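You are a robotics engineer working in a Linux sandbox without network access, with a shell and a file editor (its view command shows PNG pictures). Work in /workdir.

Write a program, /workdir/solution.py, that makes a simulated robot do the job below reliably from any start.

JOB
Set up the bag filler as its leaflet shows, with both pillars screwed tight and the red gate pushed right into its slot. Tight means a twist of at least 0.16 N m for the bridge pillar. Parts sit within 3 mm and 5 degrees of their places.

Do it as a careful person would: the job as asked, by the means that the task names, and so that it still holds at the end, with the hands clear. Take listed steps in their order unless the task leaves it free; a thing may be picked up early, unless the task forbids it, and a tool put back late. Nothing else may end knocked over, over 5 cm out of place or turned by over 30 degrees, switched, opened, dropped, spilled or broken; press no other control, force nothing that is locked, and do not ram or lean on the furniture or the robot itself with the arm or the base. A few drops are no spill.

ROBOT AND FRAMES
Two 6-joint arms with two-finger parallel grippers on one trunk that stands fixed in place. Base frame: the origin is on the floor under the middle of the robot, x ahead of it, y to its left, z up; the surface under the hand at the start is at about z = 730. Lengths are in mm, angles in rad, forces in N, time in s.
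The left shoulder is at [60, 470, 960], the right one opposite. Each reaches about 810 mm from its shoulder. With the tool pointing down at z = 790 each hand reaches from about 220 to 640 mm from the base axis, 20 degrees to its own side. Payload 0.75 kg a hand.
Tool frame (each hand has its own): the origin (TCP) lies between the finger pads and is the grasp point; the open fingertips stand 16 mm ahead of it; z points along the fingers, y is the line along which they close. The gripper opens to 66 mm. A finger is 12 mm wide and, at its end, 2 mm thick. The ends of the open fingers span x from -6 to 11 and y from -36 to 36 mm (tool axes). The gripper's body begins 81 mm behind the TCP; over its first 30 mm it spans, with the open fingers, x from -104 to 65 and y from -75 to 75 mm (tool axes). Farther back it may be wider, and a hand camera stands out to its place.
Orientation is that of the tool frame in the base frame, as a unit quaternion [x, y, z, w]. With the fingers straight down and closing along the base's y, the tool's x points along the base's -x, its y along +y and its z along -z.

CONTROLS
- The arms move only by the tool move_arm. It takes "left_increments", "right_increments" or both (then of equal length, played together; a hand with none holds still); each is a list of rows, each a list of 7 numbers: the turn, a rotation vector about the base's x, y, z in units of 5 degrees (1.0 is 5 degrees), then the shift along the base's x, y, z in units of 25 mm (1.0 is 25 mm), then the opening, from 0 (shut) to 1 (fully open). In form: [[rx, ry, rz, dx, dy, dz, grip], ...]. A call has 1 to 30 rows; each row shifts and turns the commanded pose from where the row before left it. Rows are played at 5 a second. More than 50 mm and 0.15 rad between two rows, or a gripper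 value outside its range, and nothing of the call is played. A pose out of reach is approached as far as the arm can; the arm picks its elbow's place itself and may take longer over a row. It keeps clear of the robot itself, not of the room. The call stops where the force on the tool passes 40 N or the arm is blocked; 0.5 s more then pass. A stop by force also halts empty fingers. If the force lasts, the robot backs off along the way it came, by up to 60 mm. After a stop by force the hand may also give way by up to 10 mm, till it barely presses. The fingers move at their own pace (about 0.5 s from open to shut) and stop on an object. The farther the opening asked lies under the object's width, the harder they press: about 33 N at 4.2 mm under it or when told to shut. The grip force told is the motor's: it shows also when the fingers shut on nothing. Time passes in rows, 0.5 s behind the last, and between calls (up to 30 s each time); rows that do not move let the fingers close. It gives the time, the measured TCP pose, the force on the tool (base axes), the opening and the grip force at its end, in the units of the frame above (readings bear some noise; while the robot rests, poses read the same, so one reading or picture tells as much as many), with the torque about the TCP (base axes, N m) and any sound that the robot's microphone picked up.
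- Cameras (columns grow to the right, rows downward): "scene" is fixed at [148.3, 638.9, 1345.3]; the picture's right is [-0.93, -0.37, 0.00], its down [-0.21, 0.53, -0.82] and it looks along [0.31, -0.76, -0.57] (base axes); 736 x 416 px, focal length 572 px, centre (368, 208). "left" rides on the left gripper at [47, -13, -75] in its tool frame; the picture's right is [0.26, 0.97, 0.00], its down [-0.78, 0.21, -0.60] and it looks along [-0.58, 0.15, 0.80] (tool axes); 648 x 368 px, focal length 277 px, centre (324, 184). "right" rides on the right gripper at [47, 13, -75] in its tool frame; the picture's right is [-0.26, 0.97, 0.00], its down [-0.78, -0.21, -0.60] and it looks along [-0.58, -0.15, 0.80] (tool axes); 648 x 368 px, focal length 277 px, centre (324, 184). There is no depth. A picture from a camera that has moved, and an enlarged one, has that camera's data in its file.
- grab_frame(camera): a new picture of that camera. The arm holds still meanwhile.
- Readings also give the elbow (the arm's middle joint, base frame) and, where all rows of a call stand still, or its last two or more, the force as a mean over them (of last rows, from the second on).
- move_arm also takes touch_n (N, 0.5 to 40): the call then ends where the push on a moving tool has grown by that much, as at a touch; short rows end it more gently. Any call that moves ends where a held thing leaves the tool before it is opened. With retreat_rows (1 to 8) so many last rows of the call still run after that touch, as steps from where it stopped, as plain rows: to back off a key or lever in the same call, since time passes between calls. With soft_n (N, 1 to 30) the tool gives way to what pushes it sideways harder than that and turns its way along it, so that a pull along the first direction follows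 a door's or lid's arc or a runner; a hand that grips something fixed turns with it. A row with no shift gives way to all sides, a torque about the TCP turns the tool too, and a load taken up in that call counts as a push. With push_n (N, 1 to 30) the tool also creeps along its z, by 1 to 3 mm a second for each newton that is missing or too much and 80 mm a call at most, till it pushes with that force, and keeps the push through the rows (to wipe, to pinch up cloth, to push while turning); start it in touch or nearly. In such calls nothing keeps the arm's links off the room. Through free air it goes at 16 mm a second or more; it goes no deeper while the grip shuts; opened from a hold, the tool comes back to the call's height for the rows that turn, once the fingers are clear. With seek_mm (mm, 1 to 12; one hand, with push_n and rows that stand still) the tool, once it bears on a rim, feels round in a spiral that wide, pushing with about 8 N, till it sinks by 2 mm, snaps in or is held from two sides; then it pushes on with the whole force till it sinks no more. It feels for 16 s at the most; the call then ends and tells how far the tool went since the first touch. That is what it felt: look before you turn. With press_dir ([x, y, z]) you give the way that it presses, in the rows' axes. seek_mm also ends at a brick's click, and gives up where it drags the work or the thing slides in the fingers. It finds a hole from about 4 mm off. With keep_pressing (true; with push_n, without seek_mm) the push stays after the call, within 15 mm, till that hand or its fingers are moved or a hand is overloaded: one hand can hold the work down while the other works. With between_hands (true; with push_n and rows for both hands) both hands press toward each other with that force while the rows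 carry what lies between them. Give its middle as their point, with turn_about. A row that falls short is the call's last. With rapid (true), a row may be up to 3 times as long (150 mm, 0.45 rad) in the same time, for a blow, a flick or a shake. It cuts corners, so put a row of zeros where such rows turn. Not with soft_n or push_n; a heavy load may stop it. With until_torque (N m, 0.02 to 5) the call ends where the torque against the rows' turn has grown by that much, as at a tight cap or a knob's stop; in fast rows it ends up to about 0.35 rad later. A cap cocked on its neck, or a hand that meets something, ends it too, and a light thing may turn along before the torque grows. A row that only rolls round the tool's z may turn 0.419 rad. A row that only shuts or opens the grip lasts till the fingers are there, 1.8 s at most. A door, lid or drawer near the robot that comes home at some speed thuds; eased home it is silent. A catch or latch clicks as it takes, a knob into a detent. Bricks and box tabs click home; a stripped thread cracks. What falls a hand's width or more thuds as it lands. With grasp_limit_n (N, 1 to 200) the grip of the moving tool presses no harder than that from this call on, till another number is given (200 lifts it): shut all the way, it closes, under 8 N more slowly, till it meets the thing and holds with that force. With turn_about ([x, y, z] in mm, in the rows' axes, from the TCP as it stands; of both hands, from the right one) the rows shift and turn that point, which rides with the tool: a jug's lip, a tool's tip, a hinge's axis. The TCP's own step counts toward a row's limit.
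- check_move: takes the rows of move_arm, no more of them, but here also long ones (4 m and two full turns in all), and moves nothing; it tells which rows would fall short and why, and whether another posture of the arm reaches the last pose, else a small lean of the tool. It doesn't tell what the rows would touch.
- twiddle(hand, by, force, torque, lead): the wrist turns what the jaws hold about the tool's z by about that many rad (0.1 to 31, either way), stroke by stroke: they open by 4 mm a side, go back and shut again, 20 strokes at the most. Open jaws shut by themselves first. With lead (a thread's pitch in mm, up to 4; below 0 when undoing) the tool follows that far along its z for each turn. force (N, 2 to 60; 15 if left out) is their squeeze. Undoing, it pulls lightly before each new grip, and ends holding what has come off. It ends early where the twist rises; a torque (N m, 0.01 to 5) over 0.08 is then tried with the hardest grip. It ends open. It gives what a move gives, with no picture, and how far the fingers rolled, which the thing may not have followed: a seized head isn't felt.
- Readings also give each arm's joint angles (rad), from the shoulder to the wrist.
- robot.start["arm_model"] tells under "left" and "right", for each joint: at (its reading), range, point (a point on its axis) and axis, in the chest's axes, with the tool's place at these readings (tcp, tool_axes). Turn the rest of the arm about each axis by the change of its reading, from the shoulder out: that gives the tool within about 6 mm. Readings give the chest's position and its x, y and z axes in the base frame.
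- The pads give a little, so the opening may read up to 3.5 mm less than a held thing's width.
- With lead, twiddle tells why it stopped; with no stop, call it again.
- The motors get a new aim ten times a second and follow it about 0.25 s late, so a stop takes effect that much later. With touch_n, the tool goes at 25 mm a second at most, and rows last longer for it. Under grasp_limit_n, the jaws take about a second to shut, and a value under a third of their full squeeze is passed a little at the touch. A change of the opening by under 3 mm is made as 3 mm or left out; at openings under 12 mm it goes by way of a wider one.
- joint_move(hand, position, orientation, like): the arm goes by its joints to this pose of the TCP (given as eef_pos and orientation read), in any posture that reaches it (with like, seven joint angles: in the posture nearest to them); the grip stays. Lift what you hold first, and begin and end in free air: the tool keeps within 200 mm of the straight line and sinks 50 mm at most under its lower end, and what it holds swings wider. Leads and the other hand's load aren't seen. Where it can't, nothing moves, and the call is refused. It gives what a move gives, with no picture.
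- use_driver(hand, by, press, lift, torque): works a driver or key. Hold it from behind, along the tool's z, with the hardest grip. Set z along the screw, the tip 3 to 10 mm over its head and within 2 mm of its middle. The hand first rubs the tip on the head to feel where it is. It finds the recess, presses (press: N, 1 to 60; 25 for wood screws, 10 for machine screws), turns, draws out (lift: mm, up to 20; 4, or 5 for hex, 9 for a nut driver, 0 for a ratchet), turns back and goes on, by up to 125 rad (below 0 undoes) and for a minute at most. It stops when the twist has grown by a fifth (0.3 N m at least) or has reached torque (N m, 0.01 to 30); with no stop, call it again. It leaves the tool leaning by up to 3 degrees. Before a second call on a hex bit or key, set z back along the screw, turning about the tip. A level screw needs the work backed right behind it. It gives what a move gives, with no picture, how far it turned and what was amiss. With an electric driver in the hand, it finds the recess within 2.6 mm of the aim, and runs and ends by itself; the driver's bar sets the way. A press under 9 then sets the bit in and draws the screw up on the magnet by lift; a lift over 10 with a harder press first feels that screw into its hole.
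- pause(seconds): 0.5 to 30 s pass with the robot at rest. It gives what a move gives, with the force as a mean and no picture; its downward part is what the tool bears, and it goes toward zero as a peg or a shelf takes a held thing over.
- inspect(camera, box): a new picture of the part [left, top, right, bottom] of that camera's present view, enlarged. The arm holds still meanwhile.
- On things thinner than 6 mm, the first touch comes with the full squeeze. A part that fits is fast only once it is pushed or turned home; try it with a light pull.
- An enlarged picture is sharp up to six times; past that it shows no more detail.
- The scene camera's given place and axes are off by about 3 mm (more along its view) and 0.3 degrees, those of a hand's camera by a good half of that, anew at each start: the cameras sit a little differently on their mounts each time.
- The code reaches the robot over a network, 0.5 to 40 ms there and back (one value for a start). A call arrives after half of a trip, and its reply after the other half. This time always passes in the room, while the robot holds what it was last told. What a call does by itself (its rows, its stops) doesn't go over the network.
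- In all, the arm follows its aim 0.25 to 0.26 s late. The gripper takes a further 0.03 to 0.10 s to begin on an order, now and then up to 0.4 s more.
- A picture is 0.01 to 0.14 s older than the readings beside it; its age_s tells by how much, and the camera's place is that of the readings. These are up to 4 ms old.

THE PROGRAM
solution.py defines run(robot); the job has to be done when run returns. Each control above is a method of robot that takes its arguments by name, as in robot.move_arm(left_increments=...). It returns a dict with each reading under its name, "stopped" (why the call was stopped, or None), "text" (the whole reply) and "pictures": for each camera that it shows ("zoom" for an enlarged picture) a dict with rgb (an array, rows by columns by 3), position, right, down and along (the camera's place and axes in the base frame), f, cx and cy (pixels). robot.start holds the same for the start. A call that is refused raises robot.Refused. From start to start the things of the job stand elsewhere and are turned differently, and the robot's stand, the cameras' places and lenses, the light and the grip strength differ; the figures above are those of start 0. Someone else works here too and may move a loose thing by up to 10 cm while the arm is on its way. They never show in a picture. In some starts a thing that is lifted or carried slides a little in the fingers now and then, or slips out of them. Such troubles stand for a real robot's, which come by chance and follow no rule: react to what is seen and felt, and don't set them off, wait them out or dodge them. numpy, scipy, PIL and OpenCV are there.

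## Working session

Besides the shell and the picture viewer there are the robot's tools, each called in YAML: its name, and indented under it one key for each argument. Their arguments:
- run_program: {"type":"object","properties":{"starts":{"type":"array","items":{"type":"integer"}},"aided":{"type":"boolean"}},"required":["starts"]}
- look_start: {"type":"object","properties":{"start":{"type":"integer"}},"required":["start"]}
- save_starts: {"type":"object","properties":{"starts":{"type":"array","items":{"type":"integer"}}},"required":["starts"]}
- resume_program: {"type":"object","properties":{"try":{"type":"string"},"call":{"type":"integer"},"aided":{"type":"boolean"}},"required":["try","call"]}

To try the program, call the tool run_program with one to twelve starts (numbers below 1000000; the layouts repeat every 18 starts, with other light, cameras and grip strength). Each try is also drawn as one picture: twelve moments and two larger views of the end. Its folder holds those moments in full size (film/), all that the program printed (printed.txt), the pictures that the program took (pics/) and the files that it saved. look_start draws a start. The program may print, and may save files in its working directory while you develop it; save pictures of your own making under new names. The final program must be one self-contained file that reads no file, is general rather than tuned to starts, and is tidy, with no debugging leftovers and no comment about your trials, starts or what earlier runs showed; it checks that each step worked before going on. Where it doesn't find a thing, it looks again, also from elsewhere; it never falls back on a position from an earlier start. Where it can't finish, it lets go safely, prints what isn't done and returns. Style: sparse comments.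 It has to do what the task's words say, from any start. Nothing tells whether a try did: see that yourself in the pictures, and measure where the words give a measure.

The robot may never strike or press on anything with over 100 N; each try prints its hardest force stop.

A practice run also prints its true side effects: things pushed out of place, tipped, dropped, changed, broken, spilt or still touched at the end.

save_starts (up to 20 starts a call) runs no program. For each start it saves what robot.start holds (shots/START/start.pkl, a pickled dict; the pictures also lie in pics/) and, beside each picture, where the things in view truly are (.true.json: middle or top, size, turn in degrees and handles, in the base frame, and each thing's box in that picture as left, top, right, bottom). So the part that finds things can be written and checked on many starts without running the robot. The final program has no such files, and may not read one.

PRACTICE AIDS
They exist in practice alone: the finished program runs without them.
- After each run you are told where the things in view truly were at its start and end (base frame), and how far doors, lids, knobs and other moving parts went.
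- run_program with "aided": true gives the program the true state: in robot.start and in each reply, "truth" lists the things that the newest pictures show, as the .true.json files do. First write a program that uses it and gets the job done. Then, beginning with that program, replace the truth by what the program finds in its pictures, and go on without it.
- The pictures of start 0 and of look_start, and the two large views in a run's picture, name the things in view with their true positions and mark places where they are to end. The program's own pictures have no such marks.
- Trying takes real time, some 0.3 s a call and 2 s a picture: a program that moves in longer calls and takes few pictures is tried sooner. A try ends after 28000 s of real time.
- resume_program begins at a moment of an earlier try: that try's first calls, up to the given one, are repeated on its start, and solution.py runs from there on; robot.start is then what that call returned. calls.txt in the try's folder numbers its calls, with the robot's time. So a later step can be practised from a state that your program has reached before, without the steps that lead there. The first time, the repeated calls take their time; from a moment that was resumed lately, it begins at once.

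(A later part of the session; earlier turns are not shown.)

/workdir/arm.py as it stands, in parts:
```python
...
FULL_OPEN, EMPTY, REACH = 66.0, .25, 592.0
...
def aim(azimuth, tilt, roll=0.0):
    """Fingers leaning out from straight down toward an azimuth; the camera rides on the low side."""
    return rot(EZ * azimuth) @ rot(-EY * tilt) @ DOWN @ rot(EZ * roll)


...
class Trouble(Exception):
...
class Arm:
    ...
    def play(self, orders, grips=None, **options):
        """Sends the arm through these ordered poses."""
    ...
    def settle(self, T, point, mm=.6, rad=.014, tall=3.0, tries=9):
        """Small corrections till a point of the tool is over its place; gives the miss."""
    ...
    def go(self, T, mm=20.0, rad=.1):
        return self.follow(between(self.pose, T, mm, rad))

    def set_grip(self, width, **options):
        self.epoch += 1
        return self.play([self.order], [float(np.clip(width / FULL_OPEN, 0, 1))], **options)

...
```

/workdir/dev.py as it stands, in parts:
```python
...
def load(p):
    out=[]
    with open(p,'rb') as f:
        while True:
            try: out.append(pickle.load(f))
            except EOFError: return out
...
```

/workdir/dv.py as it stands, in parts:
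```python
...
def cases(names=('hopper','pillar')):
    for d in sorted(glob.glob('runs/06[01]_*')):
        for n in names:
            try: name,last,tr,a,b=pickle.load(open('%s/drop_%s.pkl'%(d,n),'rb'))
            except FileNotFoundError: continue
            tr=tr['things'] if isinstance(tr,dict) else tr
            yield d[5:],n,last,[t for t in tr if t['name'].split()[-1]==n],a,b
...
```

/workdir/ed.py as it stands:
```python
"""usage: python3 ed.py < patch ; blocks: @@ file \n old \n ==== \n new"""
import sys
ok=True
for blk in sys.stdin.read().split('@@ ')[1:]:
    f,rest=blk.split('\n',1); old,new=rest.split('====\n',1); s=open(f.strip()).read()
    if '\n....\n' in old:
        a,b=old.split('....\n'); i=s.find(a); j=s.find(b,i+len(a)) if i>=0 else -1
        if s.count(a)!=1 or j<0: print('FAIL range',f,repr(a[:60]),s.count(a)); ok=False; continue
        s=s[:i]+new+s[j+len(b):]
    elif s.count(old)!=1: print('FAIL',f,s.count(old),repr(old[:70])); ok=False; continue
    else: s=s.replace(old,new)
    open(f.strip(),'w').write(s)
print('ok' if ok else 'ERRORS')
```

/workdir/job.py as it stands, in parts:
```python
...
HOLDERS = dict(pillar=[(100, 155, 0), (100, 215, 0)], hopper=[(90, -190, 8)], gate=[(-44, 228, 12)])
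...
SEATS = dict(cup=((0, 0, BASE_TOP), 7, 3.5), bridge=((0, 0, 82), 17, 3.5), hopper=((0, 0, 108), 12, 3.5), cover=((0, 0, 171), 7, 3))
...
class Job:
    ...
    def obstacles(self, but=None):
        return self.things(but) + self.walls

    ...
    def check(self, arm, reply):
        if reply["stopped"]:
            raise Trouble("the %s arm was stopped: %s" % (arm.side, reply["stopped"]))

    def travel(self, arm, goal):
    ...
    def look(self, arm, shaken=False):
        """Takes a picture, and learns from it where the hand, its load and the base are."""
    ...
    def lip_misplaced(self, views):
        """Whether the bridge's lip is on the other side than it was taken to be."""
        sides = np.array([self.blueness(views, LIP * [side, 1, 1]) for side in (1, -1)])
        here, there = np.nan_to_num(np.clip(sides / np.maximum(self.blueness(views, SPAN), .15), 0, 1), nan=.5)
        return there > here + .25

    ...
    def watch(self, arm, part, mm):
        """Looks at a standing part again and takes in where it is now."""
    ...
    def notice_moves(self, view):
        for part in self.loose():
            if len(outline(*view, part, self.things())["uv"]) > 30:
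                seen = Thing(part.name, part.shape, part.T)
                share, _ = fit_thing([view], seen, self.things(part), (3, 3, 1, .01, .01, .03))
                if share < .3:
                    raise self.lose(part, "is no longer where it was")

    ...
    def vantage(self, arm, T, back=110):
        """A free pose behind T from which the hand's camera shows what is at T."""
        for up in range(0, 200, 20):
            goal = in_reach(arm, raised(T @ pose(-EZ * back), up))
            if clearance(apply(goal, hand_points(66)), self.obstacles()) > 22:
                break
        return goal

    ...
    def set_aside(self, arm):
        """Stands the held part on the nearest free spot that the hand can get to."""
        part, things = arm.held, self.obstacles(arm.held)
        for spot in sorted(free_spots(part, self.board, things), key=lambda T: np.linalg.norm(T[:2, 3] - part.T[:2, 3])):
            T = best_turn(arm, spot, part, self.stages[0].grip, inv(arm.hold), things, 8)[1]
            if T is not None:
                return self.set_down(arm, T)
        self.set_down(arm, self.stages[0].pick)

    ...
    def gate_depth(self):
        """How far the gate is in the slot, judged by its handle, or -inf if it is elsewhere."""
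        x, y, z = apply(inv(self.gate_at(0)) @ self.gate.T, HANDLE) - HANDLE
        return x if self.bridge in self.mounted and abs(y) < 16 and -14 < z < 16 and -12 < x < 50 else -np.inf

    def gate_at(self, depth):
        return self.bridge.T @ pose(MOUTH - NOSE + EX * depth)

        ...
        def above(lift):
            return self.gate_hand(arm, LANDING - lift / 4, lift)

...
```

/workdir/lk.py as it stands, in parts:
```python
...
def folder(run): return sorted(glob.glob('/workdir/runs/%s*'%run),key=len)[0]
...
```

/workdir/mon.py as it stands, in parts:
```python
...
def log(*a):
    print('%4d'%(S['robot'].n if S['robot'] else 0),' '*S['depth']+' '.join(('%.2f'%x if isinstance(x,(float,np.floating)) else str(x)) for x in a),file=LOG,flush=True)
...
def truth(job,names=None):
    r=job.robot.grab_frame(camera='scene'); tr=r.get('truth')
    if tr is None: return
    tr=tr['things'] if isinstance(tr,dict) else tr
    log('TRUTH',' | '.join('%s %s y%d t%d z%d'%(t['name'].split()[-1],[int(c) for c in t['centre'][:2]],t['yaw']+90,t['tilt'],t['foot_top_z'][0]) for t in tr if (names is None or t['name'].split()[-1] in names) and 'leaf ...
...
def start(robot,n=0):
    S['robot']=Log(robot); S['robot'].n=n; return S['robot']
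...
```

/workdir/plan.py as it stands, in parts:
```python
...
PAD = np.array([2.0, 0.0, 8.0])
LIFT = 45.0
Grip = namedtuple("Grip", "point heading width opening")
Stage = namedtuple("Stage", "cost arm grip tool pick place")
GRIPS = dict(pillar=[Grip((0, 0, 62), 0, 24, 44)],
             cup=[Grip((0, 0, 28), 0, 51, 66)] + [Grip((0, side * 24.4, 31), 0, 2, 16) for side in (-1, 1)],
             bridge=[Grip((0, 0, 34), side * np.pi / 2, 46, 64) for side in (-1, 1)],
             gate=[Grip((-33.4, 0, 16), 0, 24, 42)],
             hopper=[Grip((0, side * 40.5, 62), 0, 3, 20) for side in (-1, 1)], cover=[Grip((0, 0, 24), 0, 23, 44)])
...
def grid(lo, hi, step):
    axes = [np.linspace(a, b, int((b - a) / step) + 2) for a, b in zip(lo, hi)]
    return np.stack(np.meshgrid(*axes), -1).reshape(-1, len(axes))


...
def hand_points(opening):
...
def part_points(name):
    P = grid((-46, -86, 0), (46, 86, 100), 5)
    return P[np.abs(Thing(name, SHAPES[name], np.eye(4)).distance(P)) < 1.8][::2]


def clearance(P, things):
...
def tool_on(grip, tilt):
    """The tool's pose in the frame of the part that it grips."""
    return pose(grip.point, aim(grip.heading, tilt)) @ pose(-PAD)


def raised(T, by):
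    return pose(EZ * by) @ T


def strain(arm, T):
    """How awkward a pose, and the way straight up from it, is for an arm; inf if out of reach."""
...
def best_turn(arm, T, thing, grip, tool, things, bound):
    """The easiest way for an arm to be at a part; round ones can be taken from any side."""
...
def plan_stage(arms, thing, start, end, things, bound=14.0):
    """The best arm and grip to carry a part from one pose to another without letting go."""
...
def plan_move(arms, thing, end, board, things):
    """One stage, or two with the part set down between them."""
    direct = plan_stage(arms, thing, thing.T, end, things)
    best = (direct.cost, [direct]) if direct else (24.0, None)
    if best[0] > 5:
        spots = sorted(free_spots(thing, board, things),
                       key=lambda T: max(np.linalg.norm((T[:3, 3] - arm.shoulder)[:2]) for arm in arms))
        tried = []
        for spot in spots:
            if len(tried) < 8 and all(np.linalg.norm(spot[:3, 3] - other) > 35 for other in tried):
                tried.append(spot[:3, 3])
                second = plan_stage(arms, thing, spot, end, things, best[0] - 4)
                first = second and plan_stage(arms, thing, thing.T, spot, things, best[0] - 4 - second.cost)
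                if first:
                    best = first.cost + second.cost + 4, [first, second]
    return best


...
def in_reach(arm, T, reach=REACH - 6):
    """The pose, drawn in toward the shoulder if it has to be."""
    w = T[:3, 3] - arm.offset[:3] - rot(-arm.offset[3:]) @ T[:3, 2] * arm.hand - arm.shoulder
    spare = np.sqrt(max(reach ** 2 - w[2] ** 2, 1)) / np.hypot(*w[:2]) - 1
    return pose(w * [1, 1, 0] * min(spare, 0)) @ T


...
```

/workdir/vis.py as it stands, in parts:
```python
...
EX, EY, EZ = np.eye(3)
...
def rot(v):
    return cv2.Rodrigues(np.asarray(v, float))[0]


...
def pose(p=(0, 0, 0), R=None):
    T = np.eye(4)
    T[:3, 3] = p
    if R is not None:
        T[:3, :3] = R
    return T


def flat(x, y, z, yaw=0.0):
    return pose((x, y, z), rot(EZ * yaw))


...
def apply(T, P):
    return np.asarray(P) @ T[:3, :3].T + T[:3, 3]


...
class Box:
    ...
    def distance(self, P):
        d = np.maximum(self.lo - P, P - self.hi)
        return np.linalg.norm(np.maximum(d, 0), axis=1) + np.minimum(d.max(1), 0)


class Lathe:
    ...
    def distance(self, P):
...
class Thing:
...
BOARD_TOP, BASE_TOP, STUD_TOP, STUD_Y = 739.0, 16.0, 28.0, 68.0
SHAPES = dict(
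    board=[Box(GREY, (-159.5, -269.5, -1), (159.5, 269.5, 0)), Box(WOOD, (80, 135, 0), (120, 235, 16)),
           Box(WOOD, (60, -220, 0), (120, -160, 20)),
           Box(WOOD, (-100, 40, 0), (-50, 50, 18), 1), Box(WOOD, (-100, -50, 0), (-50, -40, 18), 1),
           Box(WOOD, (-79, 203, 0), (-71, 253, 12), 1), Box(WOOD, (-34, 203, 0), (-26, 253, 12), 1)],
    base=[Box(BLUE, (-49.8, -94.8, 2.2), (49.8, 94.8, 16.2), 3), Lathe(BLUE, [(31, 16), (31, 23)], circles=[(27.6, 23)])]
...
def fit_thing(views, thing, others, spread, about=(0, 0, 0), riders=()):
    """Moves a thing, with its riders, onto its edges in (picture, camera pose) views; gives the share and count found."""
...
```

View /workdir/tmp/a.png

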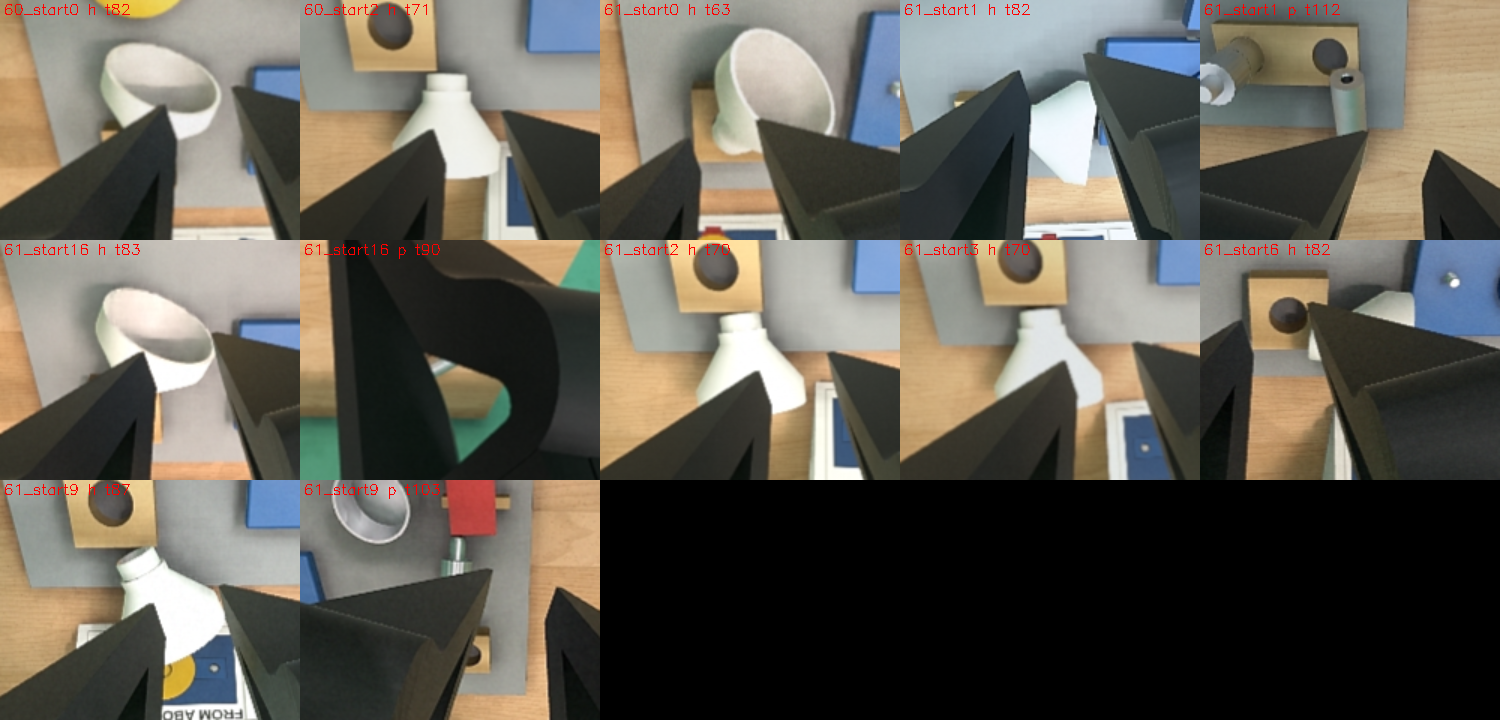

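```bash
cd /workdir && cp job.py tmp/job_v9.py && cp vis.py tmp/vis_v9.py && cp plan.py tmp/plan_v9.py && python3 ed.py <<'EOF'
@@ vis.py
LEVELS = dict(base=12, pillar=81, cup=37, bridge=25, gate=1.5, hopper=69, cover=8.5)


def likely_places(views, thing, floor, others, count, step=2.0):
    """Matches a thing's footprint against the pictures, warped to a view from above."""
    level, colour = LEVELS[thing.name], thing.shape[0].colour
====
LEVELS = dict(base=12, pillar=81, cup=37, bridge=25, gate=1.5, hopper=69, cover=8.5)
# The same for the parts that topple, and how they lie then.
LYING = dict(pillar=(14, pose((-48, 0, 12), rot(EY * np.pi / 2))), hopper=(32, pose((-38, 0, 13.3), rot(EY * 1.1))))


def tip_of(T):
    return np.arccos(np.clip(T[2, 2], -1, 1))


def likely_places(views, thing, floor, others, count, lying=False, step=2.0):
    """Matches a thing's footprint against the pictures, warped to a view from above."""
    level, rest = LYING[thing.name] if lying else (LEVELS[thing.name], np.eye(4))
    colour, disc = thing.shape[0].colour, thing.round and not lying
@@ vis.py
        if other.T is not None and other.name in LEVELS and other is not thing:
            at = np.dstack([X, Y, np.full(X.shape, other.T[2, 3] + LEVELS[other.name])])
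====
        if other.T is not None and other is not thing and (other.name in LEVELS or other.name == "leaflet"):
            at = np.dstack([X, Y, np.full(X.shape, other.T[2, 3] + LEVELS.get(other.name, 60))])
@@ vis.py
    span = np.arange(-120, 121, step) if not thing.round else np.arange(-60, 61, step)
    patch = np.dstack([*np.meshgrid(span, span), np.full((len(span),) * 2, level)])
    yaws = [0.0] if thing.round else np.radians(np.arange(-90, 90, 7.5))
    scores = []
    for yaw in yaws:
        d = Thing("", thing.shape, flat(0, 0, 0, yaw)).distance(patch.reshape(-1, 3)).reshape(patch.shape[:2])
====
    span = np.arange(-120, 121, step) if not thing.round else np.arange(-60, 61, step)
    patch = np.dstack([*np.meshgrid(span, span), np.full((len(span),) * 2, level)])
    yaws = [0.0] if disc else np.radians(np.arange(-90, 270 if lying else 90, 7.5))
    scores = []
    for yaw in yaws:
        d = Thing("", thing.shape, flat(0, 0, 0, yaw) @ rest).distance(patch.reshape(-1, 3)).reshape(patch.shape[:2])
@@ vis.py
        places += [flat(X[k], Y[k], floor, yaws[turn[k]] + half) for half in ([0] if thing.round else [0, np.pi])]
====
        places += [flat(X[k], Y[k], floor, yaws[turn[k]] + half) @ rest for half in ([0] if disc else [0, np.pi])]
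EOF
cat > fv.py <<'EOF'
import sys,time; from dv import *
def setup(run,a,b):
    views=[]
    for k in range(a,b+1):
        p,d,W=look(run,k); views.append((p,d['cam']))
    board=W[0]; walls=[Thing("table", [Box(None, (-900, -900, -90), (900, 900, -9))], board.T),Thing("leaflet", [Box(None, (0, -600, -50), (300, 600, 320))], board.T @ pose((168, 0, 0), rot(EY * .42)))]
    return views,W,walls
MID=dict(pillar=49.5,hopper=35)
if __name__=='__main__':
  for run,n,last,tr,a,b in cases():
    t=max(tr,key=lambda t:t['tilt'])
    if not t['tilt']: continue
    views,W,walls=setup(run,a,b); th=Thing(n,SHAPES[n]); t0=time.time()
    P=likely_places(views,th,739,W+walls,8,True)[::2]
    print(run,n,t['centre'],t['tilt'],'%.1fs'%(time.time()-t0),[int(np.linalg.norm(apply(T,(0,0,MID[n]))[:2]-t['centre'][:2])) for T in P])
EOF
python3 fv.py
```

```text
ok
060_start0 hopper [436.0, -223.0, 778.0] 82 1.0s [10, 39, 73, 306, 17, 57, 88, 309]
060_start1 hopper [609.0, -254.0, 764.0] 71 1.0s [70, 10, 84, 340, 54, 310, 351, 207]
060_start16 hopper [526.0, -291.0, 779.0] 85 0.9s [17, 44, 137, 76, 268, 28, 122, 318]
060_start2 hopper [558.0, -254.0, 764.0] 71 1.0s [3, 75, 52, 60, 238, 287, 104, 292]
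060_start3 hopper [628.0, -223.0, 765.0] 180 1.0s [163, 134, 156, 376, 432, 382, 448, 419]
060_start6 hopper [540.0, -239.0, 778.0] 82 1.0s [40, 14, 76, 270, 46, 38, 58, 340]
060_start9 hopper [513.0, -275.0, 784.0] 64 1.0s [28, 47, 281, 99, 66, 339, 349, 310]
061_start0 hopper [469.0, -224.0, 784.0] 63 0.9s [33, 34, 9, 305, 28, 76, 367, 104]
061_start1 hopper [525.0, -188.0, 778.0] 82 0.9s [10, 65, 105, 208, 270, 78, 321, 43]
061_start1 pillar [606.0, 178.0, 753.0] 112 0.8s [88, 392, 414, 389, 101, 413, 73, 373]
061_start16 hopper [481.0, -317.0, 778.0] 83 0.9s [16, 85, 36, 22, 129, 53, 299, 75]
061_start16 pillar [883.0, 335.0, 742.0] 90 0.7s [470, 697, 788, 648, 721, 743, 673, 487]
061_start2 hopper [557.0, -274.0, 764.0] 70 0.9s [2, 66, 93, 251, 303, 312, 54, 52]
061_start3 hopper [560.0, -179.0, 764.0] 70 0.9s [95, 2, 64, 316, 351, 310, 356, 96]
061_start6 hopper [555.0, -238.0, 778.0] 82 0.9s [79, 11, 41, 38, 276, 105, 310, 276]
061_start9 hopper [554.0, -262.0, 773.0] 87 0.9s [16, 85, 62, 92, 291, 350, 305, 344]
061_start9 pillar [444.0, 109.0, 758.0] 103 0.7s [3, 33, 19, 146, 237, 209, 26, 129]
```

```bash
cd /workdir && cat > fv2.py <<'EOF'
from fv import *
ims=[]
for run,n,last,tr,a,b in cases():
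    t=max(tr,key=lambda t:t['tilt'])
    if not t['tilt']: continue
    views,W,walls=setup(run,a,b); th=Thing(n,SHAPES[n]); t0=time.time(); res=[]
    P=[T for T in likely_places(views,th,739,W+walls,14,True) if np.linalg.norm(apply(T,(0,0,MID[n]))[:2]-last[:2,3])<220][:12]
    for T in P:
        for dt in (0,.33):
            th.T=T@pose(EZ*MID[n],rot(EY*dt))@pose(-EZ*MID[n])
            s,c=fit_thing(views,th,W,(8,8,6,.15,.15,.15),(0,0,MID[n]))
            if s>.3: s,c=fit_thing(views,th,W,(4,4,4,.1,.1,.1),(0,0,MID[n]))
            res.append((round(s,2),c,int(np.linalg.norm(apply(th.T,(0,0,MID[n]))-t['centre'])),int(np.degrees(tip_of(th.T))),th.T))
    res.sort(key=lambda r:-r[0]*(r[1]>25))
    print(run,n,t['tilt'],'%.0fs'%(time.time()-t0),[tuple(map(float,r[:4])) for r in res[:3]],'first wrong',[tuple(map(float,r[:4])) for r in res if r[2]>8][:1])
EOF
python3 fv2.py | sed 's/\.0\([,)]\)/\1/g'
```

```text
060_start0 hopper 82 6s [(0.83, 446, 4, 82), (0.83, 445, 4, 82), (0.83, 445, 4, 81)] first wrong [(0.46, 145, 75, 96)]
060_start1 hopper 71 6s [(0.87, 128, 7, 72), (0.86, 137, 7, 72), (0.62, 155, 91, 67)] first wrong [(0.62, 155, 91, 67)]
060_start16 hopper 85 6s [(0.58, 182, 140, 69), (0.56, 177, 129, 69), (0.45, 154, 14, 106)] first wrong [(0.58, 182, 140, 69)]
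060_start2 hopper 71 6s [(0.98, 180, 2, 71), (0.97, 179, 2, 71), (0.64, 203, 75, 71)] first wrong [(0.64, 203, 75, 71)]
060_start3 hopper 180 5s [(0.33, 95, 133, 90), (0.3, 126, 154, 68), (0.3, 97, 146, 81)] first wrong [(0.33, 95, 133, 90)]
060_start6 hopper 82 7s [(0.93, 360, 14, 82), (0.92, 359, 14, 82), (0.57, 171, 56, 71)] first wrong [(0.93, 360, 14, 82)]
060_start9 hopper 64 7s [(0.95, 335, 4, 64), (0.94, 330, 4, 64), (0.48, 135, 21, 92)] first wrong [(0.48, 135, 21, 92)]
061_start0 hopper 63 6s [(0.88, 489, 5, 62), (0.87, 484, 5, 62), (0.87, 487, 5, 62)] first wrong [(0.42, 139, 40, 102)]
061_start1 hopper 82 6s [(0.92, 376, 8, 82), (0.92, 376, 8, 82), (0.58, 229, 50, 92)] first wrong [(0.58, 229, 50, 92)]
061_start1 pillar 112 5s [(0.75, 71, 17, 81), (0.67, 38, 18, 108), (0.62, 60, 11, 85)] first wrong [(0.75, 71, 17, 81)]
061_start16 hopper 83 7s [(0.85, 369, 5, 82), (0.85, 368, 5, 82), (0.61, 192, 128, 69)] first wrong [(0.61, 192, 128, 69)]
061_start16 pillar 90 4s [(0.62, 66, 451, 114), (0.53, 109, 461, 87), (0.52, 48, 456, 96)] first wrong [(0.62, 66, 451, 114)]
061_start2 hopper 70 7s [(0.98, 197, 2, 70), (0.98, 198, 2, 70), (0.59, 185, 247, 68)] first wrong [(0.59, 185, 247, 68)]
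061_start3 hopper 70 5s [(0.9, 122, 3, 71), (0.88, 119, 3, 70), (0.42, 90, 65, 97)] first wrong [(0.42, 90, 65, 97)]
061_start6 hopper 82 7s [(0.92, 342, 14, 82), (0.91, 339, 14, 82), (0.62, 210, 41, 67)] first wrong [(0.92, 342, 14, 82)]
061_start9 hopper 87 6s [(0.5, 137, 57, 82), (0.49, 135, 57, 93), (0.47, 128, 31, 58)] first wrong [(0.5, 137, 57, 82)]
061_start9 pillar 103 6s [(0.87, 249, 4, 103), (0.87, 250, 4, 103), (0.86, 246, 4, 103)] first wrong [(0.69, 84, 137, 90)]
```

```bash
cd /workdir && python3 ed.py <<'EOF'
@@ vis.py
def tip_of(T):
    return np.arccos(np.clip(T[2, 2], -1, 1))
====
def tip_of(T):
    return np.arccos(np.clip(T[2, 2], -1, 1))


def fallen(T):
    return bool(tip_of(T) > .5)
@@ plan.py
Grip = namedtuple("Grip", "point heading width opening")
====
Grip = namedtuple("Grip", "point heading width opening tilts", defaults=[range(0, 43, 6)])
@@ plan.py
HAND = [Box(None, (-33, -76, -108), (33, 76, -79)), Box(None, (-12, -76, -79), (18, 76, -71)), Box(None, (33, -28, -100), (66, 28, -70)),
====
FALLEN_GRIPS = dict(pillar=[Grip((-5, 0, 60), 0, 24, 44, range(36, 61, 6)), Grip((-1, 0, 45), 0, 24, 44, range(66, 127, 12))],
                    hopper=[Grip((0, 0, 10), 0, 36, 54, range(66, 127, 12))])
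HAND = [Box(None, (-33, -76, -108), (33, 76, -79)), Box(None, (-12, -76, -79), (18, 76, -71)), Box(None, (33, -28, -100), (66, 28, -70)),
@@ plan.py
    best = Stage(bound, *[None] * 5)
....
    return best if best.arm else None
====
    best, grips, easiest = Stage(bound, *[None] * 5), GRIPS[thing.name], 0
    if fallen(start):
        grips, easiest = grips + FALLEN_GRIPS.get(thing.name, []), (tip_of(start) + tip_of(end)) / 2
    for grip in grips:
        for tilt in np.radians(grip.tilts):
            tool, lean = tool_on(grip, tilt), ((tilt - easiest) / .42) ** 2
            for arm in arms:
                first, place = best_turn(arm, end, thing, grip, tool, things, best.cost - lean)
                if place is not None:
                    second, pick = best_turn(arm, start, thing, grip, tool, things, best.cost - lean - first)
                    if pick is not None:
                        best = Stage(lean + first + second, arm, grip, tool, pick, place)
    return best if best.arm else None
@@ plan.py
def free_spots(thing, board, things):
....
    return best


def plan_strokes(arms, seat, things):
====
def free_spots(thing, board, things, lying):
    """Poses in which a part can be stood on the board, or laid down with its top toward the robot."""
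    if thing.name == "bridge":
        return [board.T @ flat(-75, 0, 2)]
    if thing.name == "hopper" and not lying:
        return [board.T @ flat(90, -190, 8)]
    rest, yaws, step = (LYING[thing.name][1], np.radians(range(90, 271, 45)), 40) if lying else (np.eye(4), [0], 20)
    shadow = apply(rest, part_points(thing.name)[::3]) * [1, 1, 0] + EZ * 19
    spots = [board.T @ flat(x, y, 0, yaw) for x, y in grid((-115, -225), (115, 225), step) for yaw in yaws]
    return [T @ rest for T in spots if clearance(apply(T, shadow), things) > 18.5]


def plan_move(arms, thing, end, board, things):
    """One stage, or two with the part set down between them."""
    direct = plan_stage(arms, thing, thing.T, end, things)
    best = (direct.cost, [direct]) if direct else (24.0, None)
    if best[0] > 5:
        lying = thing.name in LYING and fallen(thing.T)
        spots = sorted(free_spots(thing, board, things, lying),
                       key=lambda T: max(np.linalg.norm((T[:3, 3] - arm.shoulder)[:2]) for arm in arms))
        tried = []
        for spot in spots:
            if len(tried) < (40 if lying else 8) and all(np.linalg.norm(spot[:3, 3] - other) > 35 for other in tried):
                tried.append(spot[:3, 3])
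                second = plan_stage(arms, thing, spot, end, things, best[0] - 4)
                first = second and plan_stage(arms, thing, thing.T, spot, things, best[0] - 4 - second.cost)
                if first:
                    best = first.cost + second.cost + 4, [first, second]
    return best


def plan_strokes(arms, seat, things):
@@ job.py
    def fit_standing(self, views, part, mm):
....
        part.T = best[1]
====
    def fit_resting(self, views, part, mm, askew=False):
        if askew or tip_of(part.T) > .1:
            spread, about = np.repeat([mm, mm / 55], 3), EZ * LEVELS[part.name] / 2
        else:
            lean = .03 if part is self.bridge else 1e-4
            spread, about = (mm, mm, min(mm, 3), lean, lean, mm / 70), EZ * LEVELS[part.name]
        for again in (False, True):
            found = fit_thing(views, part, self.things(), spread, about)
            if again or part is not self.bridge or not self.lip_misplaced(views):
                return found
            part.T = part.T @ flat(0, 0, 0, np.pi)

    def guesses(self, views, part):
        """Poses near which a part may be, each with whether it would be askew there, as after a fall."""
        others = self.obstacles(part)
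        upright = [self.board.T @ pose(p) for p in HOLDERS.get(part.name, [])] + [part.last] * (part.last is not None)
        if part is self.gate and self.bridge in self.mounted:
            upright += [self.gate_at(depth) for depth in (10, 20, 30, 40)]
        upright += likely_places(views, part, BOARD_TOP, others, 4)
        yield from ((T, False) for T in upright)
        if part.last is not None:
            yield from ((T, True) for T in upright)
            middle = EZ * LEVELS[part.name] / 2
            for T in likely_places(views, part, BOARD_TOP, others, 12, lying=True) if part.name in LYING else []:
                if np.linalg.norm(T[:2, 3] - part.last[:2, 3]) < 260:
                    yield from ((T @ pose(middle, rot(EY * tip)) @ pose(-middle), True) for tip in (0, .33, -.5))

    def spot(self, views, part):
        """Searches the pictures for a part on or by the board."""
        others, best = self.things(), (.55, None)
        for part.T, askew in self.guesses(views, part):
            if askew and best[0] > .68:
                break
            share, count = self.fit_resting(views, part, 8 if askew else 6, askew)
            if askew and share > .3:
                share, count = self.fit_resting(views, part, 4, askew)
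            clear = (clearance(apply(part.T, [EZ * LEVELS[part.name]]), others[1:]) > 5
                     and clearance(part.T[None, :3, 3], self.walls[1:]) > 0)
            if (clear or part is self.gate and self.gate_depth() > 4) and count > 25 + 30 * askew and share - .2 * askew > best[0]:
                best = share - .2 * askew, part.T
        part.T = best[1]
@@ job.py
            self.travel(arm, in_reach(arm, pose(at, aim(-arm.sign * .25, 0))))
====
            self.travel(arm, in_reach(arm, pose(at, aim(-arm.sign * .25, 0))))
            if arm.grip < 1 and not arm.held:
                arm.set_grip(FULL_OPEN)
@@ job.py
        share, count = self.fit_standing([view], part, mm)
====
        share, count = self.fit_resting([view], part, mm)
@@ job.py
    def grasp(self, part, stages):
....
            self.watch(arm, part, mm)
====
    def grasp(self, part, stages):
        def over(height):
            return part.T @ tool @ pose(-EZ * height) if fallen(part.T) else raised(part.T @ tool, height)

        self.stages = stages
        _, arm, grip, tool, part.T, _ = stages[0]
        self.travel(arm, self.vantage(arm, over(0)))
        self.notice_moves(self.watch(arm, part, 6))
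        arm.set_grip(grip.opening)
        self.travel(arm, over(LIFT))
        self.watch(arm, part, 3)
        arm.settle(over(LIFT), PAD, 2, .02, 8)
        for height, mm in ((26, 2), (0, 1)):
            self.check(arm, arm.go(over(height), 7))
            self.watch(arm, part, mm)
@@ job.py
        """Stands the held part on the nearest free spot that the hand can get to."""
        part, things = arm.held, self.obstacles(arm.held)
        for spot in sorted(free_spots(part, self.board, things), key=lambda T: np.linalg.norm(T[:2, 3] - part.T[:2, 3])):
====
        """Sets the held part down on the nearest free spot that the hand can get to."""
        part, things = arm.held, self.obstacles(arm.held)
        spots = free_spots(part, self.board, things, lying=self.stages[0].grip.tilts[0] > 60)
        for spot in sorted(spots, key=lambda T: np.linalg.norm(T[:2, 3] - part.T[:2, 3])):
@@ job.py
            on_stud = at_hand or sorted((p for p in self.pillars if p not in self.mounted), key=lambda p: plan_move(
====
            askew = [p for p in self.pillars if tip_of(p.T) > .1]
            on_stud = at_hand or askew or sorted((p for p in self.pillars if p not in self.mounted), key=lambda p: plan_move(
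EOF
grep -n "fit_standing\|free_spots" *.py | grep -v "^job.py\|^plan.py" | head
cat > fv3.py <<'EOF'
from fv import *
import job as J; from job import *
class R: pass
def mk(run,a):
    f=sorted(glob.glob(folder(run)+'/state_*.pkl'))
    L=load(folder(run)+'/log.pkl'); r=R(); r.start=L[0][2]; return Job(r)
def fill(job,W,walls):
    job.walls=walls; ps=list(job.pillars)
    for t in W:
        (ps.pop() if t.name=='pillar' else getattr(job,t.name)).T=t.T
if __name__=='__main__':
  for run,n,last,tr,a,b in cases(sys.argv[1].split(',')):
    t=max(tr,key=lambda t:t['tilt'])
    views,W,walls=setup(run,a,b); job=mk(run,a); fill(job,W,walls); part=job.pillars[0] if n=='pillar' else getattr(job,n)
    if part.T is not None: continue
    part.last=last; t0=time.time()
    job.spot(views,part)
    if part.T is None: print(run,n,t['centre'],t['tilt'],'none %.0fs'%(time.time()-t0)); continue
    s=''; t1=time.time()
    if t['tilt'] or tip_of(part.T)>.1:
        seat=dict(pillar=(0,-68,21),gate=(-18,0,103),**{k:v[0] for k,v in SEATS.items()})[n]
        things=job.obstacles(part)
        if n=='hopper': things=[t_ for t_ in things if t_.name not in('bridge','cup','gate','pillar')]+[Thing('bridge',SHAPES['bridge'],job.base.T@pose((0,0,82)))]
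        c,st=plan_move(job.arms,part,job.base.T@pose(seat),job.board,things)
        s='%.1f '%c+' ; '.join('%s t%d w%d'%(x.arm.side,round(np.degrees(np.arccos(np.clip(-x.tool[2,2],-1,1)))),x.grip.width) for x in st or [])+' %.0fs'%(time.time()-t1)
    print(run,n,t['centre'],t['tilt'],'->',apply(part.T,EZ*LEVELS[n]*.55).round(),round(np.degrees(tip_of(part.T))),'%.0fs'%(t1-t0),s)
EOF
python3 fv3.py hopper,pillar
```

```text
ok
060_start0 hopper [436.0, -223.0, 778.0] 82 -> [ 429. -220.  779.] 82 10s 0.8 right t36 w3 0s
060_start1 hopper [609.0, -254.0, 764.0] 71 -> [ 620. -254.  765.] 72 14s 24.0  5s
060_start16 hopper [526.0, -291.0, 779.0] 85 none 15s
060_start2 hopper [558.0, -254.0, 764.0] 71 -> [ 562. -257.  765.] 72 3s 24.0  13s
060_start3 hopper [628.0, -223.0, 765.0] 180 none 10s
060_start6 hopper [540.0, -239.0, 778.0] 82 -> [ 526. -233.  779.] 82 5s 8.8 right t78 w36 ; left t42 w3 4s
060_start7 hopper [497.0, -347.0, 794.0] 0 -> [ 503. -349.  797.] 0 1s 
060_start9 hopper [513.0, -275.0, 784.0] 64 -> [ 514. -269.  786.] 64 10s 6.6 right t66 w36 ; right t30 w3 5s
061_start0 hopper [469.0, -224.0, 784.0] 63 -> [ 463. -219.  786.] 63 15s 0.5 right t36 w3 0s
061_start0 pillar [500.0, 165.0, 788.0] 0 -> [496. 167. 784.] 0 1s 
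061_start1 hopper [525.0, -188.0, 778.0] 82 -> [ 534. -184.  779.] 82 4s 6.1 right t78 w36 ; right t36 w3 3s
061_start1 pillar [606.0, 178.0, 753.0] 112 none 9s
061_start16 hopper [481.0, -317.0, 778.0] 83 -> [ 481. -320.  778.] 83 15s 1.0 right t36 w3 1s
061_start16 pillar [883.0, 335.0, 742.0] 90 none 8s
061_start2 hopper [557.0, -274.0, 764.0] 70 -> [ 561. -276.  766.] 71 4s 24.0  15s
061_start3 hopper [560.0, -179.0, 764.0] 70 -> [ 561. -182.  765.] 71 5s 8.5 right t90 w36 ; left t36 w3 5s
061_start3 pillar [500.0, 215.0, 788.0] 0 -> [499. 154. 784.] 0 1s 
061_start6 hopper [555.0, -238.0, 778.0] 82 -> [ 541. -232.  779.] 82 5s 8.6 right t78 w36 ; left t42 w3 3s
061_start7 hopper [497.0, -348.0, 794.0] 0 -> [ 503. -349.  797.] 0 1s 
061_start9 hopper [554.0, -262.0, 773.0] 87 none 13s
061_start9 pillar [444.0, 109.0, 758.0] 103 -> [449. 113. 759.] 103 13s 9.6 left t90 w24 ; right t54 w24 12s
```

```bash
cd /workdir && grep -c "fit_resting" job.py && grep -n "FALLEN_GRIPS" -A1 plan.py | head -4 && cat > fv4.py <<'EOF'
from fv3 import *
for run,n,last,tr,a,b in cases(['hopper']):
    if run not in ('060_start1','060_start2','061_start2'): continue
    views,W,walls=setup(run,a,b); job=mk(run,a); fill(job,W,walls); part=job.hopper; part.last=last; job.spot(views,part)
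    things=job.obstacles(part); arm=job.arms[1]; print(run,(inv(job.board.T)@part.T)[:3,3].round())
    for z,op in ((10,54),(14,54),(14,48)):
        g=Grip((0,0,z),0,36,op); out=[]
        for tilt in (54,66,78,90,102,114):
            tool=tool_on(g,np.radians(tilt)); opts=[part.T@flat(0,0,0,a)@tool for a in np.radians(np.arange(0,360,12))]
            r=[(min(clearance(apply(raised(T,by),hand_points(op)),things) for by in (0,27)),strain(arm,T)) for T in opts]
            r=[x for x in r if x[1]<np.inf]; out.append('%d:%s'%(tilt,'%.1f/%.1f'%max(r) if r else '-'))
        print('  ',z,op,' '.join(out))
EOF
python3 fv4.py
```

```text
4
14:FALLEN_GRIPS = dict(pillar=[Grip((-5, 0, 60), 0, 24, 44, range(36, 61, 6)), Grip((-1, 0, 45), 0, 24, 44, range(66, 127, 12))],
15-                    hopper=[Grip((0, 0, 10), 0, 36, 54, range(66, 127, 12))])
--
93:        grips, easiest = grips + FALLEN_GRIPS.get(thing.name, []), (tip_of(start) + tip_of(end)) / 2
060_start1 [ 126. -197.   14.]
   10 54 54:- 66:-39.6/0.4 78:-8.2/0.0 90:2.4/0.1 102:1.7/0.4 114:0.6/1.2
   14 54 54:- 66:- 78:-11.1/0.0 90:3.7/0.1 102:2.5/0.4 114:1.9/0.9
   14 48 54:- 66:- 78:-11.1/0.0 90:2.8/0.4 102:1.3/0.4 114:1.3/0.9
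060_start2 [ 124. -153.   14.]
   10 54 54:- 66:-39.2/0.0 78:-10.3/0.0 90:1.6/0.2 102:0.3/0.6 114:-0.4/1.4
   14 54 54:- 66:-42.1/0.0 78:-13.3/0.0 90:4.3/0.1 102:1.9/0.6 114:1.4/1.4
   14 48 54:- 66:-42.1/0.0 78:-13.3/0.0 90:4.4/0.1 102:2.4/0.6 114:1.9/1.4
061_start2 [ 124. -178.   14.]
   10 54 54:- 66:-35.7/0.0 78:-6.5/0.1 90:2.8/0.1 102:0.2/0.8 114:-0.2/2.1
   14 54 54:- 66:-38.6/0.1 78:-9.4/0.1 90:6.4/0.0 102:1.6/0.7 114:1.1/2.0
   14 48 54:- 66:-38.6/0.1 78:-9.4/0.1 90:6.2/0.0 102:2.1/0.7 114:1.7/2.0
```

```bash
cd /workdir && sed -i 's/hopper=\[Grip((0, 0, 10), 0, 36, 54, range(66, 127, 12))\])/hopper=[Grip((0, 0, 14), 0, 36, 54, range(66, 115, 6))])/' plan.py && cat > inject.py <<'EOF'
"""dev driver: lets one kind of part fall once, then goes on with the job"""
from mon import *
def install(names,upto=None):
    lift=Job.lift; todo=set(names)
    def f(job,arm):
        lift(job,arm)
        if arm.held.name in todo:
            todo.discard(arm.held.name); rng=np.random.default_rng(int(abs(job.board.T[0,3]*1000))%100000)
            a=rng.uniform(0,7); r=rng.uniform(3,14)
            arm.go(in_reach(arm,pose((r*np.cos(a),r*np.sin(a),rng.uniform(12,30)))@arm.pose),8)
            w=arm.width; arm.play([arm.order],[(w+6)/66]); arm.play([arm.order]*5); arm.set_grip(0); arm.play([arm.order]*8)
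            log('** DROPPED',arm.held.name); raise Trouble('injected drop')
    Job.lift=f
    if upto:
        steps=Job.steps; Job.steps=lambda job: steps(job)[:upto]+steps(job)[-1:]
def go(robot):
    try: J.run(start(robot))
    except: log(traceback.format_exc())
    class R: robot=S['robot']
    truth(R); log('END')
EOF
cat > solution.py <<'EOF'
import sys; sys.path.insert(0,'/workdir')
from inject import *
install(['pillar'],2)
run=go
EOF
python3 fv3.py hopper | grep -E "060_start1 |060_start2|061_start2"
```

```text
060_start1 hopper [609.0, -254.0, 764.0] 71 -> [ 620. -254.  765.] 72 16s 8.8 right t90 w36 ; right t36 w3 5s
060_start2 hopper [558.0, -254.0, 764.0] 71 -> [ 562. -257.  765.] 72 3s 24.0  16s
061_start2 hopper [557.0, -274.0, 764.0] 70 -> [ 561. -276.  766.] 71 4s 7.4 right t90 w36 ; right t30 w3 12s
```

run_program:
  starts: [0,1,2,3,4,6,7,9]
  aided: true

```text
start 0: the program ran to its end; ended at 321 s after 204 calls; force stops 0; side effects: none; picture: runs/064_start0/film.png
truly, at the start (base frame, mm): catch cup middle [342.0, 103.0, 758.0], turned 18.0 degrees; hopper bridge middle [320.0, -50.0, 760.0], turned -90.0 degrees; slide gate middle [356.0, 178.0, 763.0], turned -90.0 degrees; button hopper middle [490.0, -240.0, 782.0], turned -90.0 degrees; hopper cover middle [329.0, -230.0, 754.0], turned -117.0 degrees; bridge pillar middle [500.0, 165.0, 788.0], turned -90.0 degrees; bridge pillar middle [500.0, 105.0, 788.0], turned -90.0 degrees; filler base middle [460.0, -50.0, 753.0], turned -90.0 degrees; filler board middle [400.0, -50.0, 744.0], turned -90.0 degrees; bag filler leaflet middle [686.0, -122.0, 863.0], turned -89.0 degrees
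truly, at the end (base frame, mm): catch cup middle [342.0, 104.0, 758.0], turned 18.0 degrees; hopper bridge middle [321.0, -49.0, 760.0], turned -90.0 degrees; slide gate middle [356.0, 179.0, 763.0], turned -90.0 degrees; button hopper middle [491.0, -239.0, 782.0], turned -90.0 degrees; hopper cover middle [330.0, -229.0, 754.0], turned -117.0 degrees; bridge pillar middle [461.0, -117.0, 805.0], turned -127.0 degrees; bridge pillar middle [500.0, 106.0, 788.0], turned -90.0 degrees
The bag filler is set up.

start 1: the program ran to its end; ended at 362 s after 258 calls; force stops 0; side effects: none; picture: runs/064_start1/film.png
truly, at the start (base frame, mm): catch cup middle [401.0, 70.0, 758.0], turned -46.0 degrees; hopper bridge middle [362.0, -74.0, 759.0], turned -4.0 degrees; slide gate middle [406.0, 178.0, 763.0], turned -90.0 degrees; button hopper middle [540.0, -240.0, 782.0], turned -90.0 degrees; hopper cover middle [358.0, -227.0, 754.0], turned 60.0 degrees; bridge pillar middle [550.0, 165.0, 788.0], turned -90.0 degrees; bridge pillar middle [550.0, 105.0, 788.0], turned -90.0 degrees; filler board middle [450.0, -50.0, 744.0], turned -90.0 degrees; filler base middle [510.0, -50.0, 753.0], turned -90.0 degrees
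truly, at the end (base frame, mm): catch cup middle [401.0, 70.0, 758.0], turned -46.0 degrees; hopper bridge middle [362.0, -74.0, 759.0], turned -4.0 degrees; slide gate middle [406.0, 178.0, 763.0], turned -90.0 degrees; button hopper middle [540.0, -240.0, 782.0], turned -90.0 degrees; hopper cover middle [358.0, -227.0, 754.0], turned 60.0 degrees; bridge pillar middle [510.0, -118.0, 805.0], turned -143.0 degrees; bridge pillar middle [550.0, 105.0, 788.0], turned -90.0 degrees
The bag filler is set up.

start 2: the program ran to its end; ended at 278 s after 79 calls; force stops 0; side effects: none; picture: runs/064_start2/film.png
truly, at the start (base frame, mm): catch cup middle [370.0, 53.0, 758.0], turned -90.0 degrees; hopper bridge middle [297.0, 6.0, 758.0], turned -94.0 degrees; slide gate middle [355.0, 128.0, 763.0], turned -90.0 degrees; button hopper middle [490.0, -290.0, 782.0], turned -90.0 degrees; hopper cover middle [283.0, -206.0, 754.0], turned -161.0 degrees; bridge pillar middle [500.0, 115.0, 788.0], turned -90.0 degrees; bridge pillar middle [500.0, 55.0, 788.0], turned -90.0 degrees; filler board middle [400.0, -100.0, 744.0], turned -90.0 degrees; filler base middle [460.0, -100.0, 753.0], turned -90.0 degrees; bag filler leaflet middle [695.0, -14.0, 863.0], turned -93.0 degrees
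truly, at the end (base frame, mm): catch cup middle [370.0, 53.0, 758.0], turned -90.0 degrees; hopper bridge middle [297.0, 6.0, 758.0], turned -94.0 degrees; slide gate middle [355.0, 128.0, 763.0], turned -90.0 degrees; button hopper middle [490.0, -290.0, 782.0], turned -90.0 degrees; hopper cover middle [283.0, -206.0, 754.0], turned -161.0 degrees; bridge pillar middle [500.0, 115.0, 788.0], turned -90.0 degrees; bridge pillar middle [589.0, 47.0, 742.0], turned -5.0 degrees; filler board middle [400.0, -100.0, 744.0], turned -90.0 degrees; filler base middle [460.0, -100.0, 753.0], turned -90.0 degrees
Not done: the right pillar (no arm can carry the pillar to its place).

start 3: the program ran to its end; ended at 323 s after 206 calls; force stops 0; side effects: none; picture: runs/064_start3/film.png
truly, at the start (base frame, mm): catch cup middle [370.0, 153.0, 758.0], turned -90.0 degrees; hopper bridge middle [320.0, 0.0, 760.0], turned -90.0 degrees; slide gate middle [356.0, 228.0, 763.0], turned -90.0 degrees; button hopper middle [490.0, -190.0, 782.0], turned -90.0 degrees; hopper cover middle [350.0, -190.0, 754.0], turned -90.0 degrees; bridge pillar middle [500.0, 215.0, 788.0], turned -90.0 degrees; bridge pillar middle [500.0, 155.0, 788.0], turned -90.0 degrees; filler board middle [400.0, 0.0, 744.0], turned -90.0 degrees; filler base middle [460.0, 0.0, 753.0], turned -90.0 degrees; bag filler leaflet middle [696.0, 85.0, 863.0], turned -85.0 degrees
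truly, at the end (base frame, mm): catch cup middle [370.0, 153.0, 758.0], turned -90.0 degrees; button hopper middle [490.0, -190.0, 782.0], turned -90.0 degrees; hopper cover middle [350.0, -190.0, 754.0], turned -90.0 degrees; bridge pillar middle [500.0, 215.0, 788.0], turned -90.0 degrees; bridge pillar middle [460.0, -68.0, 805.0], turned -142.0 degrees
The bag filler is set up.

start 4: the program ran to its end; ended at 609 s after 338 calls; force stops 0; side effects: none; picture: runs/064_start4/film.png
truly, at the start (base frame, mm): catch cup middle [420.0, 153.0, 758.0], turned -90.0 degrees; hopper bridge middle [370.0, 0.0, 760.0], turned -90.0 degrees; slide gate middle [406.0, 228.0, 763.0], turned -90.0 degrees; button hopper middle [540.0, -190.0, 782.0], turned -90.0 degrees; hopper cover middle [379.0, -180.0, 754.0], turned 103.0 degrees; bridge pillar middle [550.0, 215.0, 788.0], turned -90.0 degrees; bridge pillar middle [550.0, 155.0, 788.0], turned -90.0 degrees; filler board middle [450.0, 0.0, 744.0], turned -90.0 degrees; filler base middle [510.0, 0.0, 753.0], turned -90.0 degrees
truly, at the end (base frame, mm): catch cup middle [420.0, 153.0, 758.0], turned -90.0 degrees; hopper bridge middle [369.0, 0.0, 760.0], turned -90.0 degrees; slide gate middle [405.0, 228.0, 763.0], turned -90.0 degrees; button hopper middle [540.0, -190.0, 782.0], turned -90.0 degrees; hopper cover middle [379.0, -180.0, 754.0], turned 103.0 degrees; bridge pillar middle [550.0, 215.0, 788.0], turned -90.0 degrees; bridge pillar middle [432.0, -84.0, 751.0], turned 25.0 degrees
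Not done: the right pillar (no arm can carry the pillar to its place).

start 6: the program ran to its end; ended at 164 s after 83 calls; force stops 0; side effects: none; picture: runs/064_start6/film.png
truly, at the start (base frame, mm): catch cup middle [478.0, 44.0, 758.0], turned -121.0 degrees; hopper bridge middle [370.0, -100.0, 760.0], turned -90.0 degrees; slide gate middle [406.0, 128.0, 763.0], turned -90.0 degrees; button hopper middle [540.0, -290.0, 782.0], turned -90.0 degrees; hopper cover middle [400.0, -273.0, 754.0], turned 113.0 degrees; bridge pillar middle [550.0, 115.0, 788.0], turned -90.0 degrees; bridge pillar middle [550.0, 55.0, 788.0], turned -90.0 degrees; filler board middle [450.0, -100.0, 744.0], turned -90.0 degrees; filler base middle [510.0, -100.0, 753.0], turned -90.0 degrees
truly, at the end (base frame, mm): catch cup middle [478.0, 44.0, 758.0], turned -121.0 degrees; hopper bridge middle [370.0, -100.0, 760.0], turned -90.0 degrees; slide gate middle [405.0, 128.0, 763.0], turned -90.0 degrees; button hopper middle [540.0, -290.0, 782.0], turned -90.0 degrees; hopper cover middle [400.0, -273.0, 754.0], turned 113.0 degrees; bridge pillar middle [540.0, 86.0, 788.0], turned -60.0 degrees; bridge pillar middle [553.0, 54.0, 789.0], turned -90.0 degrees; filler board middle [450.0, -100.0, 744.0], turned -90.0 degrees
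Not done: the right pillar (no arm can carry the pillar to its place).

start 7: the program ran to its end; ended at 172 s after 83 calls; force stops 0; side effects: none; picture: runs/064_start7/film.png
truly, at the start (base frame, mm): catch cup middle [422.0, -5.0, 758.0], turned -90.0 degrees; hopper bridge middle [320.0, -150.0, 760.0], turned -90.0 degrees; slide gate middle [356.0, 78.0, 763.0], turned -90.0 degrees; button hopper middle [490.0, -340.0, 782.0], turned -90.0 degrees; hopper cover middle [337.0, -355.0, 754.0], turned -49.0 degrees; bridge pillar middle [500.0, 65.0, 788.0], turned -90.0 degrees; bridge pillar middle [500.0, 5.0, 788.0], turned -90.0 degrees; filler base middle [460.0, -150.0, 753.0], turned -90.0 degrees; filler board middle [400.0, -150.0, 744.0], turned -90.0 degrees; bag filler leaflet middle [700.0, -56.0, 863.0], turned -96.0 degrees
truly, at the end (base frame, mm): catch cup middle [422.0, -5.0, 758.0], turned -90.0 degrees; hopper bridge middle [320.0, -150.0, 760.0], turned -90.0 degrees; slide gate middle [355.0, 78.0, 763.0], turned -90.0 degrees; button hopper middle [490.0, -340.0, 782.0], turned -90.0 degrees; hopper cover middle [337.0, -355.0, 754.0], turned -48.0 degrees; bridge pillar middle [500.0, 65.0, 788.0], turned -90.0 degrees; bridge pillar middle [560.0, 3.0, 752.0], turned -98.0 degrees; filler board middle [400.0, -150.0, 744.0], turned -90.0 degrees; filler base middle [460.0, -150.0, 753.0], turned -90.0 degrees
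Not done: the right pillar (no arm can carry the pillar to its place).

start 9: the program ran to its end; ended at 183 s after 82 calls; force stops 0; side effects: none; picture: runs/064_start9/film.png
truly, at the start (base frame, mm): catch cup middle [370.0, 53.0, 758.0], turned -90.0 degrees; hopper bridge middle [320.0, -100.0, 760.0], turned -90.0 degrees; slide gate middle [356.0, 128.0, 763.0], turned -90.0 degrees; button hopper middle [490.0, -290.0, 782.0], turned -90.0 degrees; hopper cover middle [364.0, -270.0, 754.0], turned 94.0 degrees; bridge pillar middle [500.0, 115.0, 788.0], turned -90.0 degrees; bridge pillar middle [500.0, 55.0, 788.0], turned -90.0 degrees; filler board middle [400.0, -100.0, 744.0], turned -90.0 degrees; filler base middle [460.0, -100.0, 753.0], turned -90.0 degrees
truly, at the end (base frame, mm): catch cup middle [370.0, 53.0, 758.0], turned -90.0 degrees; hopper bridge middle [320.0, -100.0, 760.0], turned -90.0 degrees; slide gate middle [356.0, 128.0, 763.0], turned -90.0 degrees; button hopper middle [490.0, -290.0, 782.0], turned -90.0 degrees; hopper cover middle [364.0, -270.0, 754.0], turned 94.0 degrees; bridge pillar middle [500.0, 115.0, 788.0], turned -90.0 degrees; bridge pillar middle [572.0, -45.0, 742.0], turned 0.0 degrees; filler board middle [400.0, -100.0, 744.0], turned -90.0 degrees; filler base middle [460.0, -100.0, 753.0], turned -90.0 degrees
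Not done: the right pillar (no arm can carry the pillar to its place).
```

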